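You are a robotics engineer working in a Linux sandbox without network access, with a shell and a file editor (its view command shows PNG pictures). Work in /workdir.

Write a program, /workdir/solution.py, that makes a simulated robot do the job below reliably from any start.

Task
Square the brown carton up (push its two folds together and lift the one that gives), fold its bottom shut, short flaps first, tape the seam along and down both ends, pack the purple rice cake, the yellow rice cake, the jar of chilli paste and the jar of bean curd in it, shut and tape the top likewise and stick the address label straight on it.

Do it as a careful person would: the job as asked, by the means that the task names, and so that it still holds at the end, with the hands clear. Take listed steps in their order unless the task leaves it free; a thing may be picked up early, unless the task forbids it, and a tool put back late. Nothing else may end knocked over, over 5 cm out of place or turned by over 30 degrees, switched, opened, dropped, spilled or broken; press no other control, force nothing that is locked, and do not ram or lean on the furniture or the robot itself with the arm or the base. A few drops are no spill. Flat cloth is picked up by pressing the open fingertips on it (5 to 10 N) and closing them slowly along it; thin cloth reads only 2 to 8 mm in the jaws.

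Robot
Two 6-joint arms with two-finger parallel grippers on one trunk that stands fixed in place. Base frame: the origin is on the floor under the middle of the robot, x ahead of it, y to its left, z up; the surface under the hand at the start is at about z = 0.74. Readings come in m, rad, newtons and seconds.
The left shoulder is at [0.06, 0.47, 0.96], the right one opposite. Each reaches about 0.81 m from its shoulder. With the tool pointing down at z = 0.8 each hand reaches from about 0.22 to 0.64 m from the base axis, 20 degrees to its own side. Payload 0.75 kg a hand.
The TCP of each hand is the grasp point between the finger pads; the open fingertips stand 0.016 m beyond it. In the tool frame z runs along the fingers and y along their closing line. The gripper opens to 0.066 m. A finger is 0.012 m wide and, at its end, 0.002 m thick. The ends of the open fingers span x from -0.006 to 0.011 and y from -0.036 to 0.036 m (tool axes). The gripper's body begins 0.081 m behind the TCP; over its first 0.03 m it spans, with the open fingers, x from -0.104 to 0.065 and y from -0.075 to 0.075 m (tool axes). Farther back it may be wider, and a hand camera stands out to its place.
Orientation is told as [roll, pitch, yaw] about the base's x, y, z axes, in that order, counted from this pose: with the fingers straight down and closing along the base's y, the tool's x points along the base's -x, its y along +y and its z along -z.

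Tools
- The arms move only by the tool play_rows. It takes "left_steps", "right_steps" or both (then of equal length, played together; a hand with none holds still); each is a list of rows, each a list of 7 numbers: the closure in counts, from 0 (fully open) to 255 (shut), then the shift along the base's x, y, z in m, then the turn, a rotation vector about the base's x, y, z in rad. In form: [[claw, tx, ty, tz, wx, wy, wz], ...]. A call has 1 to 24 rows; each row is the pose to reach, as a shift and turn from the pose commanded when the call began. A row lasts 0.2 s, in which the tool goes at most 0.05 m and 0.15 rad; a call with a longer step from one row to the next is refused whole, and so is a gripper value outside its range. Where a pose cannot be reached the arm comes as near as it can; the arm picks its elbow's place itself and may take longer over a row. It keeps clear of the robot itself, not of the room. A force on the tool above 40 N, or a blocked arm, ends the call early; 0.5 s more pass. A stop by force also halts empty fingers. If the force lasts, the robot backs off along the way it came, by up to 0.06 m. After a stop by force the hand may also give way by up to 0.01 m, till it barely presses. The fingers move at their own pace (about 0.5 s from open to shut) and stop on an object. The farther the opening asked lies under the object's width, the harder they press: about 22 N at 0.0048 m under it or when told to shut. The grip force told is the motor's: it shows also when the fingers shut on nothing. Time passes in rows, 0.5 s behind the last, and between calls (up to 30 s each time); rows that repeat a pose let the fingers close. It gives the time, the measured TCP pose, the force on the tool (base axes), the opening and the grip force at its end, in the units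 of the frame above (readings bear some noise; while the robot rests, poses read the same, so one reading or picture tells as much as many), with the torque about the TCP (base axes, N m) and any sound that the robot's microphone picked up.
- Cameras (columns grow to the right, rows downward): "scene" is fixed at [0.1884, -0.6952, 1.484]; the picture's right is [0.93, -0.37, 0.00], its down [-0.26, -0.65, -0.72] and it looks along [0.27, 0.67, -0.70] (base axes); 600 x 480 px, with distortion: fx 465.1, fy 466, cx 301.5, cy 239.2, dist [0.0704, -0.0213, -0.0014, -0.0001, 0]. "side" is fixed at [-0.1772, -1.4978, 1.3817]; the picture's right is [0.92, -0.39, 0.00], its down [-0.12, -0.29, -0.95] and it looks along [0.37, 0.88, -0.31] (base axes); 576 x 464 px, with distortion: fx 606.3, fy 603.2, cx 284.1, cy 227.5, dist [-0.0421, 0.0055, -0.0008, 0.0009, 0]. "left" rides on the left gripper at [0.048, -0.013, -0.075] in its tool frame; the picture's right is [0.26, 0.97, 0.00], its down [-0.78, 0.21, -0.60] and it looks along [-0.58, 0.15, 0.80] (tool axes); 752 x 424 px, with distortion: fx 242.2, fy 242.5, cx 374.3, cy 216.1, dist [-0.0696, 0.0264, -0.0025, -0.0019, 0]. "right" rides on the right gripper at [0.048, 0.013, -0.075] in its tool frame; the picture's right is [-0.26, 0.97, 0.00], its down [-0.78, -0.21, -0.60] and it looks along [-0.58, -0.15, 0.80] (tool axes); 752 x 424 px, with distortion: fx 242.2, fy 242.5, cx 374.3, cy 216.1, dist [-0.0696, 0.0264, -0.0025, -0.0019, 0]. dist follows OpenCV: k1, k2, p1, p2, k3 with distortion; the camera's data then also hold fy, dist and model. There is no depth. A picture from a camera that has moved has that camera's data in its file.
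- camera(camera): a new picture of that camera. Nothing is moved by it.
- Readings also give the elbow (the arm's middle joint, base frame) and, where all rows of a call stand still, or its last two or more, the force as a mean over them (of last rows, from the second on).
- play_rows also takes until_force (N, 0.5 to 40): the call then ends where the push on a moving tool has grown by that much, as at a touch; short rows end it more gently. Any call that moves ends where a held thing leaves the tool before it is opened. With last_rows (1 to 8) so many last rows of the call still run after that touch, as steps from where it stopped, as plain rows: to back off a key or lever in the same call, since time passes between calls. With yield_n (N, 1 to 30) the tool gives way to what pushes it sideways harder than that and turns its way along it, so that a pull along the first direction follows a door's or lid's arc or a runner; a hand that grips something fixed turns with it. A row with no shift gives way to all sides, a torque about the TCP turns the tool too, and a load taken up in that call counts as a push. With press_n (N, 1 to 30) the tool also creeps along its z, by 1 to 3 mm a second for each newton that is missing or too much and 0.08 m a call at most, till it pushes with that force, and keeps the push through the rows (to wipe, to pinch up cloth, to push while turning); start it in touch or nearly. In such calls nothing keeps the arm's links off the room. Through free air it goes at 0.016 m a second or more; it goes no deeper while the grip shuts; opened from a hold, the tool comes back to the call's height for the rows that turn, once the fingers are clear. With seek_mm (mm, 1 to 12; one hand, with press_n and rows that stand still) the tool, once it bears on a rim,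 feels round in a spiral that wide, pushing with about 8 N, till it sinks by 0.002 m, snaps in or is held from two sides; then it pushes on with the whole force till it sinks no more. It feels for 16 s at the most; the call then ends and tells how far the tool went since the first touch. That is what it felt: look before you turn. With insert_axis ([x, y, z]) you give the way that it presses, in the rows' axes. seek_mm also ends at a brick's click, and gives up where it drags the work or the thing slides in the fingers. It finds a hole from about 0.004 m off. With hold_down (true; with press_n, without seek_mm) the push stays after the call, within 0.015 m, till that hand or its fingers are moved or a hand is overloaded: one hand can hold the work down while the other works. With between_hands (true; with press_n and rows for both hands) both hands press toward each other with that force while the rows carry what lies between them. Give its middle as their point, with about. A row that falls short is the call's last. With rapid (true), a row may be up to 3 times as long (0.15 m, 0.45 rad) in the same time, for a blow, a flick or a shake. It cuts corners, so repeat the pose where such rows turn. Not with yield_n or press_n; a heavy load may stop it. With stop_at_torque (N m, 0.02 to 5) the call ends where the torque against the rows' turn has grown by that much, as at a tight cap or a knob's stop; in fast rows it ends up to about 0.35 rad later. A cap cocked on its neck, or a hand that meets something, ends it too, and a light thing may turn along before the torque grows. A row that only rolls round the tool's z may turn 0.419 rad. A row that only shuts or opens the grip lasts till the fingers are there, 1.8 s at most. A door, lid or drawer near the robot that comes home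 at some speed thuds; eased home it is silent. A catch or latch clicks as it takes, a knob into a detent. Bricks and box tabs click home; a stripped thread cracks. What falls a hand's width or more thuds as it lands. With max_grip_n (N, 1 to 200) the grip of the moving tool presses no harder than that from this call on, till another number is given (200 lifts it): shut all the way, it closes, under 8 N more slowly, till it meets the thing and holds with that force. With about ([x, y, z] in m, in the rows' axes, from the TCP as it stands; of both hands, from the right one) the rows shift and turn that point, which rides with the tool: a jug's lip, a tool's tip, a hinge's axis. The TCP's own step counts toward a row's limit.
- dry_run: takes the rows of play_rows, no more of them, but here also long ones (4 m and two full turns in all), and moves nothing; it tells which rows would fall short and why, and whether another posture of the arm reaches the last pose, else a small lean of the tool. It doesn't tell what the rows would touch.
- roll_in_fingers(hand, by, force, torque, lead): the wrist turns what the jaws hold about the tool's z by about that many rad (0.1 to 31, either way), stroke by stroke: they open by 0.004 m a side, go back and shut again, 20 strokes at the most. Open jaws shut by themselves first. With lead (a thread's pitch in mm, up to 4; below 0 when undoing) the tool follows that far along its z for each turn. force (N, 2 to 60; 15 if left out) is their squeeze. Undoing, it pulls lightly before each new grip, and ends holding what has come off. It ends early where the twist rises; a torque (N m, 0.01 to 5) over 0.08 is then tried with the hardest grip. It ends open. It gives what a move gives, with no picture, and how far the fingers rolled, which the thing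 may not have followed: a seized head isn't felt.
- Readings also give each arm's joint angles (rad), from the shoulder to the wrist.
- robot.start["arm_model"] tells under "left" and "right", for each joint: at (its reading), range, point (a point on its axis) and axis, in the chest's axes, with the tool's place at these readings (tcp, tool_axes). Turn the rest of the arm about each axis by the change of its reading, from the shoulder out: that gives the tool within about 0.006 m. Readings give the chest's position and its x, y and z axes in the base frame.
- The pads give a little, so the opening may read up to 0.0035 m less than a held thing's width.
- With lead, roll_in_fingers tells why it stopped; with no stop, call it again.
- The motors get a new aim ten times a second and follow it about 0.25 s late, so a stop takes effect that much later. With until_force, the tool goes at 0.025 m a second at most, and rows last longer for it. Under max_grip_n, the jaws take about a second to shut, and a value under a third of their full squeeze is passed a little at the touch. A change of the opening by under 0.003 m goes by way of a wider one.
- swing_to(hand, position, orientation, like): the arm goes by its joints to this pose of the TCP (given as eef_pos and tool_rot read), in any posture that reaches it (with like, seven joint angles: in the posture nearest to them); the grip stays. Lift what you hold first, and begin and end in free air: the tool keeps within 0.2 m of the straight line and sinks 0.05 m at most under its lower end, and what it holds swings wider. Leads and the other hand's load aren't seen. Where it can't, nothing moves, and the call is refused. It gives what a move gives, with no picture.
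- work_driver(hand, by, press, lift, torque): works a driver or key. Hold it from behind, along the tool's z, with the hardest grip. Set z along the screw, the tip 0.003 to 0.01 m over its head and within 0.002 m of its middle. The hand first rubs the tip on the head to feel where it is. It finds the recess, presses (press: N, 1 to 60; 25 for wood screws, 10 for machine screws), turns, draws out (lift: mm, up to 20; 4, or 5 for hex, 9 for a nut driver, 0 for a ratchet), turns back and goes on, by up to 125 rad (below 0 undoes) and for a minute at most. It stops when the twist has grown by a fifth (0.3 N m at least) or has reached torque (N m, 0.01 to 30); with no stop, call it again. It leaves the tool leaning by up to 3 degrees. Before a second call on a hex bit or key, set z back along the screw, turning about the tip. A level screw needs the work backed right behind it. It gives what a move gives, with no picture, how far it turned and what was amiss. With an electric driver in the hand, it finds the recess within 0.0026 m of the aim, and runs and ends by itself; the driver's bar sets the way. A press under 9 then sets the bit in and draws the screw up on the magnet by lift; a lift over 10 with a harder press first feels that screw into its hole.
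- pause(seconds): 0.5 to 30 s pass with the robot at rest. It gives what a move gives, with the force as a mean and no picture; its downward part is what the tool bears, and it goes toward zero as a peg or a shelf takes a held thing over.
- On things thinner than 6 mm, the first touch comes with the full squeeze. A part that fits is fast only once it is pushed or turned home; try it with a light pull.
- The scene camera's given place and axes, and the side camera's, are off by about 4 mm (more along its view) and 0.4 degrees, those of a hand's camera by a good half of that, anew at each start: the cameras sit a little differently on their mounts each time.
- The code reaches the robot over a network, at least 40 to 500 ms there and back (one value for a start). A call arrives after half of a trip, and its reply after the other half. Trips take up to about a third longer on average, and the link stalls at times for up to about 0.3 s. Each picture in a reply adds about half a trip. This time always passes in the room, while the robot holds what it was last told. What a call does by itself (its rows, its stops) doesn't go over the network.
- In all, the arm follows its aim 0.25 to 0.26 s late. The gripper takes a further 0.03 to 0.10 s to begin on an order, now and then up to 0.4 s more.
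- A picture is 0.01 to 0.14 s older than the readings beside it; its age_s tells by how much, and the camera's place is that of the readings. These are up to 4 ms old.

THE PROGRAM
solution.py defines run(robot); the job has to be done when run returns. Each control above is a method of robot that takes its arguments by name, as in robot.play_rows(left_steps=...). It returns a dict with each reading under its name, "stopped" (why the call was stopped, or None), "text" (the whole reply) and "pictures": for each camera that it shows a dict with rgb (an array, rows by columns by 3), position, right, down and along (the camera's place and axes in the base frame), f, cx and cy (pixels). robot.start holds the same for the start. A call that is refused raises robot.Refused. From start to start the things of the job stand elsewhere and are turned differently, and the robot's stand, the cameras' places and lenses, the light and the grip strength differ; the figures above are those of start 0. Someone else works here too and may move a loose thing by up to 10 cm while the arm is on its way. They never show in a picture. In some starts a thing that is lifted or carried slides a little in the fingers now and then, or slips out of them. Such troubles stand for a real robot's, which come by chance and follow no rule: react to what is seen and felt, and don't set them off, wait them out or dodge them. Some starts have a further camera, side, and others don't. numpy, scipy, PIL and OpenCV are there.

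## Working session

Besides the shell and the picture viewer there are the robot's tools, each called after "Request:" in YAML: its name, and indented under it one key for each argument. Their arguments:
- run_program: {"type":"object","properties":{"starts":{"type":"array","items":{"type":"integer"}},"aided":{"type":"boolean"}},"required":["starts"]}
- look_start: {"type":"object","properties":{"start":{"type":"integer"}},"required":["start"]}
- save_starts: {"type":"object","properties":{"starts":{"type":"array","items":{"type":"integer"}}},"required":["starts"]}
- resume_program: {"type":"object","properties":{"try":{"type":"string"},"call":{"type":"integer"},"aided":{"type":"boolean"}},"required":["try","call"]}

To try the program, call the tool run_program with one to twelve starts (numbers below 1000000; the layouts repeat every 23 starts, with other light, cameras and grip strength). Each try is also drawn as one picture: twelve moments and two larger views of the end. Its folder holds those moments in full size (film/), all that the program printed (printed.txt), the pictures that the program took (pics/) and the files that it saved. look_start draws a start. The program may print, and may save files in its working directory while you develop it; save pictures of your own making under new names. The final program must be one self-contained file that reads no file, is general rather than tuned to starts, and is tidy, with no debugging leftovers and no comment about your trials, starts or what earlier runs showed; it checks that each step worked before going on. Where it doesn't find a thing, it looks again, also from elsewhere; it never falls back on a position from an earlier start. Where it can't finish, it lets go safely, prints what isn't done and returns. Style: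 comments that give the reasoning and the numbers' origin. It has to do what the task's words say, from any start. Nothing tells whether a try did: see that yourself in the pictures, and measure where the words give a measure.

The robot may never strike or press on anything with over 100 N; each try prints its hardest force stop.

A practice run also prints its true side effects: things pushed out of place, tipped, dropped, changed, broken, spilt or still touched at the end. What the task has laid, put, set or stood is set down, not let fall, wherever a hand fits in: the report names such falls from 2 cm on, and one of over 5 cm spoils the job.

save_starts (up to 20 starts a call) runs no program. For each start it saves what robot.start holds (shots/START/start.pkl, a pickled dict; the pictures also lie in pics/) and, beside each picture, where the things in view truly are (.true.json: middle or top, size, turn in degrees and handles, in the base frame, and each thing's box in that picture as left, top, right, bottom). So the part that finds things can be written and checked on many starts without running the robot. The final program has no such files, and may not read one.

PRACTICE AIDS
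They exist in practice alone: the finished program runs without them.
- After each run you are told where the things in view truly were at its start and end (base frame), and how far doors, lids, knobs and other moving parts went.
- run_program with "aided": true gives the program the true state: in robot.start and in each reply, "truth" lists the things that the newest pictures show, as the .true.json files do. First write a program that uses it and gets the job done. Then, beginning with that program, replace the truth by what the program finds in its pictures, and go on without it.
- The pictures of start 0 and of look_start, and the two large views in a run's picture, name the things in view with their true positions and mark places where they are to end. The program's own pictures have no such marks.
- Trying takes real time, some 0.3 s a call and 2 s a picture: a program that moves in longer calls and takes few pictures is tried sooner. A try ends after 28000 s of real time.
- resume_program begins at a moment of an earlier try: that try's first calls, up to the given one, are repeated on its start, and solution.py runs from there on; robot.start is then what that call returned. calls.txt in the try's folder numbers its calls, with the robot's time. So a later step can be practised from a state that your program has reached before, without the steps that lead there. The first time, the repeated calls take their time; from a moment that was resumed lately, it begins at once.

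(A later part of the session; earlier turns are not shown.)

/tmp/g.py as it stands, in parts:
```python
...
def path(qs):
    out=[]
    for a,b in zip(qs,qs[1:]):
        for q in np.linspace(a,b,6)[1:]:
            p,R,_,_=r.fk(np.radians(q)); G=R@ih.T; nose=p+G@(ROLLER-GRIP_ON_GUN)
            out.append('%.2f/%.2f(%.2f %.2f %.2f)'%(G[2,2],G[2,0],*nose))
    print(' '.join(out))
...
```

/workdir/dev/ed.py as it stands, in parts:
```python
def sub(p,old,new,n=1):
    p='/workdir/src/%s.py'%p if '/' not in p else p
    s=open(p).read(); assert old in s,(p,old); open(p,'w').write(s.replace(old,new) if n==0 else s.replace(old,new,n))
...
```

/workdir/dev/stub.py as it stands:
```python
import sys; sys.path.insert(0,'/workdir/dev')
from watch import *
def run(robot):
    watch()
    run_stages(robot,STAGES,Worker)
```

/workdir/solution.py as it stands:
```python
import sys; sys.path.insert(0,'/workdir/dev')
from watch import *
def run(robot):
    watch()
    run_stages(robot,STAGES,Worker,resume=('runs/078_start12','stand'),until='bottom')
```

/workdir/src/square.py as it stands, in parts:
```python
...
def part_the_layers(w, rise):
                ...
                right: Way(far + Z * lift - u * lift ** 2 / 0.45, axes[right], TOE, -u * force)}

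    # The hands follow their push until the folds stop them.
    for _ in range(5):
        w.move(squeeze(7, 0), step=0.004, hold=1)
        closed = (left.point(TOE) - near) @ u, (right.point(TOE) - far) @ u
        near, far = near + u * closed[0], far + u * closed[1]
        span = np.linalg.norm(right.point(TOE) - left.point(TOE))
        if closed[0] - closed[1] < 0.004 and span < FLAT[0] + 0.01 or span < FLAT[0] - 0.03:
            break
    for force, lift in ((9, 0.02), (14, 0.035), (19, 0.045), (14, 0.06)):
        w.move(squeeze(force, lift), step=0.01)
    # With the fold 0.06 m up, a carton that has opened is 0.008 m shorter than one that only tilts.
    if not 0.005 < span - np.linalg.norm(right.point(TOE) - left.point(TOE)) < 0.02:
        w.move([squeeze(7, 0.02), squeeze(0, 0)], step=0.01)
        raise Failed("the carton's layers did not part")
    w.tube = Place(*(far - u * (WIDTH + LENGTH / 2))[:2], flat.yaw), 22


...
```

```bash
cd /workdir; cp dev/stub.py solution.py; cat dev/cracks.py; python3 dev/cracks.py '07[3-8]*' | cut -c1-200 | tail -70; cat dev/harness.py dev/watch.py dev/tr.sh
```

```text
import glob,re,sys,numpy as np
for f in sorted(glob.glob('/workdir/runs/%s/trace.txt'%sys.argv[1])):
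    L=open(f).read().split('\n'); att=[]; cur=None
    for l in L:
        m=re.match(r'\s*\d+ #\d+ part_the_layers:(\d+) (.*)',l)
        if m:
            if cur is None: cur=[]
            d={}
            for part in m[2].split(' | '):
                t=part.split(); d[t[0]]=[np.array(list(map(float,x[1:].split(',')))) for x in t[1:4]]
            cur.append((int(m[1]),d))
        elif cur and ('did not part' in l or 'raise_the' in l or 'open_up' in l): att.append((cur,'did not part' not in l)); cur=None
    for cur,ok in att:
        both=[(n,d) for n,d in cur if len(d)==2]; ns=sorted(set(n for n,_ in both))
        lift=[n for n in ns if sum(m==n for m,_ in both)>=4 and [d for m,d in both if m==n][-1]['r'][0][2]>790]
        if not lift: continue
        li=[d for n,d in both if n==lift[0]]; k=[i for i,(n,_) in enumerate(both) if n==lift[0]][0]; c=both[k-1][1]
        table=min(d['r'][0][2] for n,d in both[:k] if d['r'][2][2]>5) if any(d['r'][2][2]>5 for n,d in both[:k]) else 0
        sp=lambda d:np.linalg.norm(d['r'][0]-d['l'][0])
        print(f.split('/')[-2].replace('_start','_'),'OK ' if ok else 'no ','rise %.1f'%(c['r'][0][2]-table),'table %.1f'%table,'span %.0f'%sp(c),'then',*['%.0f'%(sp(d)-sp(c)) for d in li],'Fy',*['%.0f/%.0f'%(d['l'][2][1],d['r'][2][1]) for d in [c]+li[:3]],'ex %.0f %.0f'%(c['l'][1][0],c['r'][1][0]))
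073_0 OK  rise 4.9 table 742.6 span 405 then -0 -0 -4 -7 Fy 10/-10 13/-12 18/-14 25/-20 ex 1 1
073_11 OK  rise 4.4 table 741.3 span 404 then 0 0 -4 -7 Fy 10/-9 11/-9 18/-16 23/-18 ex -1 0
073_12 OK  rise 7.0 table 744.3 span 403 then 0 -0 -4 -7 Fy 4/-7 9/-9 14/-14 21/-17 ex 4 4
073_16 OK  rise 7.3 table 744.8 span 401 then -0 -0 -5 -7 Fy 10/-9 12/-10 17/-14 20/-18 ex 2 4
073_2 OK  rise 6.4 table 744.3 span 402 then -0 -0 -4 -7 Fy 1/-6 2/-8 8/-12 12/-13 ex -11 1
073_2 OK  rise 6.7 table 744.3 span 402 then -1 -3 -5 -8 Fy 9/-8 12/-10 18/-12 20/-18 ex 1 4
073_3 OK  rise 5.8 table 741.2 span 398 then 0 1 -4 -7 Fy 10/-8 14/-10 18/-15 21/-18 ex 0 1
073_5 OK  rise 6.3 table 744.5 span 412 then -1 -3 -4 -8 Fy 12/-6 4/-9 10/-13 14/-17 ex 3 -1
073_5 no  rise 4.4 table 744.4 span 388 then -0 -57 -81 -73 Fy 10/-8 8/-3 4/-1 2/0 ex -1 2
073_5 OK  rise 1.3 table 744.5 span 413 then -2 -6 -9 -14 Fy 9/-6 3/-7 11/-11 16/-16 ex 3 -3
073_5 OK  rise 6.2 table 744.8 span 413 then -3 -6 -10 -15 Fy 13/-7 3/-8 10/-12 15/-14 ex 4 0
073_7 OK  rise 5.9 table 744.1 span 402 then 1 0 -4 -7 Fy 2/-8 10/-8 14/-15 21/-18 ex 1 3
073_9 OK  rise 5.4 table 745.0 span 407 then 0 1 -3 -6 Fy 10/-8 13/-10 18/-15 23/-18 ex 0 2
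074_0 OK  rise 3.2 table 742.5 span 407 then -0 -0 -4 -7 Fy 12/-3 6/-8 13/-14 19/-17 ex 3 -5
074_11 no  rise 1.6 table 741.1 span 405 then 0 1 1 2 Fy 3/-8 7/-8 13/-15 17/-21 ex 2 0
074_11 OK  rise 6.2 table 741.2 span 405 then 1 1 -3 -6 Fy 3/-9 12/-11 20/-16 22/-18 ex 2 4
074_12 OK  rise 5.0 table 744.3 span 404 then 0 0 -4 -6 Fy 3/-8 9/-9 14/-13 18/-18 ex 5 3
074_12 OK  rise 4.0 table 744.6 span 404 then -0 -2 -4 -7 Fy 13/-7 13/-10 18/-14 23/-18 ex -2 3
074_14 OK  rise 5.2 table 742.6 span 401 then 0 1 -3 -6 Fy 9/-8 12/-10 15/-16 21/-18 ex 1 2
074_2 no  rise 5.8 table 744.8 span 403 then -26 -54 -77 -66 Fy 10/-4 -3/0 0/0 0/-1 ex -5 -2
074_2 no  rise 3.2 table 744.4 span 402 then -1 -1 -1 -1 Fy 3/-8 7/-10 10/-16 22/-21 ex 4 -1
074_2 no  rise 8.4 table 744.2 span 402 then -31 -53 -74 -64 Fy 0/-7 -1/0 -2/-1 2/-1 ex -6 1
074_2 OK  rise 4.3 table 744.5 span 402 then -0 -1 -5 -7 Fy 6/-8 10/-8 17/-14 19/-17 ex 3 -1
074_5 OK  rise 5.2 table 744.6 span 413 then -0 0 -4 -7 Fy 14/-7 4/-11 9/-13 16/-18 ex 4 -1
076_1 OK  rise 4.0 table 742.3 span 402 then -0 -0 -4 -7 Fy 3/-7 7/-8 11/-14 17/-19 ex 2 1
076_12 OK  rise 6.6 table 744.2 span 403 then 0 0 -4 -6 Fy 1/-8 12/-9 17/-14 25/-18 ex 3 6
076_14 OK  rise 4.1 table 742.6 span 400 then 1 1 -4 -6 Fy 13/-8 11/-10 20/-15 25/-17 ex 0 2
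076_2 OK  rise 3.9 table 744.2 span 402 then -0 -1 -5 -8 Fy 6/-5 2/-9 8/-14 13/-16 ex -11 -3
076_2 no  rise 5.6 table 744.4 span 381 then -35 -61 -85 -71 Fy 3/-1 5/0 4/0 1/0 ex -18 -2
076_2 no  rise 7.2 table 744.6 span 364 then -21 -35 -42 -44 Fy 5/-2 7/-5 9/-9 4/-12 ex -16 2
076_2 OK  rise 7.7 table 744.7 span 402 then -1 -4 -6 -9 Fy 1/-7 0/-9 6/-13 14/-17 ex -10 1
076_5 OK  rise 5.0 table 744.7 span 412 then -0 -3 -4 -7 Fy 10/-7 11/-9 15/-14 20/-19 ex -1 0
076_6 OK  rise 5.1 table 742.3 span 401 then -0 -0 -5 -7 Fy 3/-9 6/-10 13/-15 19/-18 ex 2 4
077_1 OK  rise 3.5 table 742.8 span 402 then 0 0 -3 -7 Fy 10/-8 11/-11 17/-16 24/-18 ex 1 -2
077_12 OK  rise 5.8 table 744.3 span 403 then 0 0 -4 -6 Fy 11/-9 15/-10 19/-14 24/-18 ex -2 3
077_6 OK  rise 6.2 table 742.3 span 401 then 0 0 -4 -7 Fy 11/-6 14/-9 18/-16 24/-17 ex 0 4
078_1 no  rise 2.2 table 742.5 span 402 then 0 0 -0 1 Fy 9/-9 11/-10 17/-15 22/-21 ex 1 -1
078_1 OK  rise 3.4 table 743.0 span 401 then 0 1 -3 -6 Fy 11/-8 11/-11 18/-15 20/-18 ex -1 2
078_10 OK  rise 5.1 table 743.3 span 405 then 0 0 -4 -7 Fy 2/-8 11/-9 17/-13 20/-17 ex 0 2
078_12 OK  rise 7.1 table 743.8 span 403 then 0 0 -4 -7 Fy 10/-9 10/-9 17/-16 19/-16 ex 4 4
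078_13 OK  rise 3.1 table 744.5 span 411 then -1 -2 -6 -9 Fy 18/-1 6/-7 13/-13 17/-15 ex 3 -4
078_14 OK  rise 5.2 table 742.3 span 401 then 0 1 -4 -6 Fy 10/-8 11/-10 16/-14 22/-18 ex 1 2
078_8 no  rise 5.9 table 743.7 span 399 then 1 -0 -2 -5 Fy 12/-8 15/-12 22/-14 20/-19 ex -1 4
078_8 no  rise 2.9 table 743.7 span 398 then -0 -1 -2 -5 Fy 14/-9 13/-10 20/-15 21/-20 ex -1 3
078_8 no  rise 5.5 table 743.7 span 409 then -41 -64 -90 -77 Fy 8/-1 -3/0 -4/-1 2/0 ex 4 -1
078_8 no  rise 5.8 table 743.8 span 399 then -0 -1 -2 -5 Fy 11/-7 14/-9 16/-14 18/-17 ex -1 4
078_8 OK  rise 4.7 table 743.8 span 399 then -0 -1 -3 -6 Fy 12/-8 12/-9 16/-14 20/-19 ex 2 0
"""development harness: logs against the truth, marks for resuming"""
import sys, os, pickle, traceback, time
sys.path[:0]=['/workdir/src','/workdir/dev']
from eyes import *
import eyes, motion
np.set_printoptions(precision=3, suppress=True, linewidth=200)
class Tap:
    """wraps the robot: keeps the time and the truth"""
    def __init__(s,robot):
        s._r=robot; s.start=robot.start; s.t=robot.start.get('time',0); s.truth={}; s.fresh={}; s.take(robot.start); s.Refused=getattr(robot,'Refused',Exception); s.calls=0
    def take(s,r):
        for t in r.get('truth') or []: k=t['name'].replace('brown carton ',''); s.truth[k]=t; s.fresh[k]=s.t
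    def __getattr__(s,name):
        def call(**k):
            r=getattr(s._r,name)(**k); s.t=r.get('time',s.t); s.take(r); s.calls+=1
            if r.get('stopped'): log('!',caller(),r['stopped'][:200])
            for l in r['text'].split('\n'):
                if 'as far as' in l: trace('!',caller(),l[:120])
            return r
        return call
TAP=None
def mm(e): return ','.join('%d'%round(x*1e3) for x in e)
def trace(*a):
    with open('trace.txt','a') as f: print('%4.0f'%TAP.t,*a,file=f)
def log(*a): print('%4.0f'%TAP.t,*a); trace(*a)
def caller():
    f=[f for f in traceback.extract_stack() if '/src/' in f.filename and 'motion' not in f.filename and f.name[0]!='<'][-1]; return '%s:%d'%(f.name,f.lineno)
def now(k): return TAP.truth.get(k) if TAP.fresh.get(k,-9)>=TAP.t-0.01 else None
def true_place(name):
    if name=='flat carton':
        t=now('brown carton')
        if not t: return None
        return np.r_[(vec(*t['centre'])+turn(Z,t['yaw'])@X*0.085)[:2],t['yaw']]
    t=now({'tape gun':'red tape gun','label feeder':'address label'}.get(name,name))
    return t and np.r_[t['centre'][:2],t['yaw']+(0 if 'gun' in name else 90)]
def angles(): return ' '.join('%s=%.0f'%(''.join(w[0] for w in k.split()),v['now']) for k,v in sorted(TAP.truth.items()) if 'now' in v and now(k))
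def state(w,tag='',to=log,arms=None): to(tag,' | '.join('%s p%s e%s F%s w%.0f'%(a.name[0],','.join('%.1f'%x for x in a.point(a.goal.point)*1e3),mm(-a.behind()),mm(a.force/1e3),a.width*1e3) for a in arms or w.arms))
def save_picture(name,ims,c=3):
    import vis; vis.sheet(ims,c,1,name)
def install():
    find=Worker.find
    def logged_find(w,thing,views,within=None,trusted=None):
        f=find(w,thing,views,within,trusted); t=true_place(thing.name)
        if not f: log('find',thing.name,'NOT FOUND',t)
        else:
            p=thing.place.values
            (log if t is not None and np.linalg.norm(p[:2]-t[:2])>(0.012 if within else 0.035) else trace)('find',thing.name,p.round(2),'' if t is None else 'err %s,%.0f'%(mm(p[:2]-t[:2]),0 if 'jar' in thing.name else wrap(p[2]-t[2],180)),'' if f is True else '%d/%.2f'%(f.support,f.agreement))
        return f
    Worker.find=logged_find
    fc=Worker.fit_carton
    def logged_fit(w,views,shape,guess,spread,trusted=False):
        try: f=fc(w,views,shape,guess,spread,trusted)
        except Failed: log('carton fit FAILED',guess[0],now('brown carton'),angles()); raise
        t=now('brown carton'); e=''
        if t:
            P=Place(*f.values[:3]); l=P.local(vec(*t['centre'])); e='true u%d v%d yaw%.0f tilt%d'%(l[0]*1e3,(l[1]-np.sign(l[1])*0.085*(t['tilt']>45))*1e3,wrap(t['yaw']-P.yaw,180),t['tilt'])
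        (log if f.agreement<0.66 else trace)('carton',f.values[:2],f.values[2:].round(),'%d/%.2f'%(f.support,f.agreement),e,angles()); return f
    Worker.fit_carton=logged_fit
    move=Robot.move
    def logged_move(w,paths,**k):
        try: return move(w,paths,**k)
        finally: state(w,'#%d %s'%(TAP.calls,caller()),trace,list(listed(paths)))
    Robot.move=logged_move
    init=Failed.__init__
    def logged_init(e,*a):
        init(e,*a)
        if 'cannot reach' not in a[0]: log('(%s) %s'%(caller(),a[0]))
    Failed.__init__=logged_init
    route=Room.route
    def logged_route(room,arm,way,*a,**k):
        r=route(room,arm,way,*a,**k)
        if room.miss>0.012: log('route of',arm.name,'short by %.0f mm'%(room.miss*1e3),'in',[f.name for f in traceback.extract_stack()[-6:-2] if f.name not in('<dictcomp>','travel')][-2:])
        return r
    Room.route=logged_route
VERBOSE=[True]
def run_stages(robot,stages,make,resume=None,until=None,tries=3):
    """stages: [(name,function)]; resume=(run folder, stage name done)"""
    global TAP
    install(); marks={}
    if resume:
        marks=pickle.load(open('/workdir/%s/marks.pkl'%resume[0],'rb')); t,blob=marks[resume[1]]; w=loads(blob)
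        TAP=w.robot=Tap(robot); TAP.t,TAP.calls=t; names=[n for n,_ in stages]; stages=stages[names.index(resume[1])+1:]
    else:
        TAP=Tap(robot); w=make(TAP)
    for name,stage in stages:
        import job
        for k in range(tries):
            try: stage(w); break
            except Exception as e:
                log('FAILED in',name,'' if isinstance(e,Failed) and 'cannot reach' not in str(e) else repr(e),*['%s:%d'%(os.path.basename(f.filename)[:-3],f.lineno) for f in traceback.extract_tb(e.__traceback__) if '/src/' in f.filename and 'motion' not in f.filename]); state(w,to=trace)
                w.look(*w.arms); trace(angles())
                if k==tries-1 or not isinstance(e,Failed): return w
                job.let_go(w)
        if name in('tape1','tape2','label','pack'): w.look(*w.arms)
        trace('done',name); print('%s@%d'%(name,TAP.calls),end=' '); marks[name]=((TAP.t,TAP.calls),dumps(w)); pickle.dump(marks,open('marks.pkl','wb'))
        if name==until: break
    return w
def dumps(w):
    d=dict(w.__dict__); d.pop('robot'); d['things']={k:t.place for k,t in w.things.items()}
    for k in ('flat','gun','feeder','goods','leaflet'): d.pop(k)
    return pickle.dumps(d)
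def dump(name,obj): pickle.dump(obj,open('%s_%d.pkl'%(name,TAP.calls),'wb'))
def loads(blob):
    d=pickle.loads(blob); w=Worker.__new__(Worker); places=d.pop('things'); w.__dict__.update(d)
    w.things={t.name:t for t in things_of_the_job()}
    for k,p in places.items(): w.things[k].place=p
    w.flat,w.gun,*_,w.leaflet,w.feeder=w.things.values(); w.goods=[t for n,t in w.things.items() if 'cake' in n or 'jar' in n]
    return w
def true_gun(w):
    """the gun's true origin and axes from the truth, near to the hand's reading"""
    g=now('red tape gun')
    if not g: return None
    c=vec(*g['centre']); h=vec(*g['handles'][0])-c; G0=w.right.R@frame(lean(X,54),X).T
    def pose(x): return rot(x[:3])@G0@rot(Y*x[3])
    def f(x):
        G=pose(x)
        return np.r_[(G@vec(-0.093,-0.0175,0)-h)/0.0006,(np.degrees(np.arccos(G[2,2]))-g['tilt'])/0.4,wrap(heading(G[:,0])-g['yaw'])*np.hypot(*G[:2,0])/0.4,x[:3]/0.06,x[3]/0.5]
    return c,pose(least_squares(f,np.zeros(4)).x)
def true_carton(w):
    t=now('brown carton'); P=w.carton.place
    if not t: return None
    l=P.local(vec(*t['centre'])); Q=Place(*t['centre'][:2],P.yaw+wrap(t['yaw']-P.yaw,180))
    return Q.moved(v=-np.sign(l[1])*0.085)
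def true_roller(w):
    """roller in the true carton's axes from its rim, and the gun's roll/yaw against the carton"""
    g,P=true_gun(w),true_carton(w)
    if g is None or P is None: return None
    a=g[1][:,2]@P.axes
    return P.local(g[0]+g[1]@ROLLER)-Z*w.carton.rim,np.degrees(np.arcsin(a[[0,2]])),round(np.degrees(np.arctan2(g[1][:,0]@P.u,-g[1][2,0])))
"""extra logging against the truth"""
from stages import *
import tape, harness
def watch(stroke=True):
    al=tape.Stroke.align
    def align(s,w,rolling=False):
        r0=s.roller.copy(); here=lambda: w.right.point(w.right.goal.point+s.roller-r0); before=here(); r=al(s,w,rolling); t=true_roller(w)
        loc=lambda p: w.carton.place.local(p)-Z*w.carton.rim
        trace('align'+'R'*rolling,'moved',mm(loc(here())-loc(before)),'left over',t and mm(t[0]-loc(here())),'true',t and (mm(t[0]),t[2])); return r
    gb=tape.gap_between_flaps
    def gap(view,carton):
        r=gb(view,carton); P=true_carton(type('W',(),dict(carton=carton))); trace('gap',mm([r]),'true carton off',P and mm(carton.place.local(P.at(-0.08))-vec(-0.08,0,0))); return r
    tape.gap_between_flaps=gap
    tape.Stroke.align=align
    ac=Worker.align_on_carton
    def aoc(w,*a,**k):
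        F=eyes.Fit; keep=[]
        eyes.Fit=lambda *a,**k: keep.append(F(*a,**k)) or keep[-1]
        try: r=ac(w,*a,**k)
        finally: eyes.Fit=F
        P=true_carton(w); trace('shut fit %d/%.2f'%(keep[0].support,keep[0].agreement),P and mm(w.carton.place.local(P.centre)[:2]),angles()); return r
    Worker.align_on_carton=aoc
    bs=tape.bare_spots
    def bare(w):
        b=bs(w); (log if b else trace)('bare',[mm(x) for x in b]); return b
    tape.bare_spots=bare
    mv=Robot.move
    def watched(w,paths,**k):
        r=mv(w,paths,**k); c=caller()
        if stroke and c.startswith('lay_') and w.right in listed(paths) and w.right.goal.push.any() and k.get('step')!=0.006 or stroke and c.startswith('lay_near') and w.right.goal.push.any():
            w.look(); t=true_roller(w); trace('   true',c,t and (mm(t[0]),t[1].round(),t[2]),'w%.1f'%(w.right.width*1e3),now('brown carton') and (mm(now('brown carton')['centre']),now('brown carton')['tilt']),'')
        return r
    Robot.move=watched
    import label
    sl=label.see_label
    def see(w,shape,spread,views):
        dump('label_views',[(v.rgb,v.position,v.axes) for v in views]) if 0 else None
        r=sl(w,shape,spread,views); t=now('address label'); P=true_carton(w)
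        log('label',None if r is None else (mm(r[:3] if len(r)>3 else r[:2]),(r[3:] if len(r)>3 else r[2:]).round()),'true',t and P and (mm(P.local(vec(*t['centre']))-Z*w.carton.rim),round(wrap(t['yaw']-P.yaw,180)),t['tilt'])); return r
    label.see_label=see
#!/bin/bash
# tr.sh RUN_START pattern
grep -E "$2" /workdir/runs/${1/_/_start}/trace.txt | cut -c1-${3:-200}
```

```bash
cd /workdir; cat dev/ed.py; python3 - <<'E'
import sys; sys.path.insert(0,'dev')
from ed import *
sub('square','''        if closed[0] - closed[1] < 0.004 and span < FLAT[0] + 0.01 or span < FLAT[0] - 0.03:''','''        if closed[0] - closed[1] < 0.004 and span < FLAT[0] + 0.01 and right.force @ u > 4 or span < FLAT[0] - 0.03:''')
sub('square','''is 0.008 m shorter than one that only tilts.
    if not 0.005 <''','''is 0.007 m shorter than one that only tilts.
    if not 0.003 <''')
E
```

```text
def sub(p,old,new,n=1):
    p='/workdir/src/%s.py'%p if '/' not in p else p
    s=open(p).read(); assert old in s,(p,old); open(p,'w').write(s.replace(old,new) if n==0 else s.replace(old,new,n))
def between(p,a,b,new):
    p='/workdir/src/%s.py'%p if '/' not in p else p
    s=open(p).read(); i=s.index(a); j=s.index(b,i) if b else len(s); open(p,'w').write(s[:i]+new+s[j:])
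```

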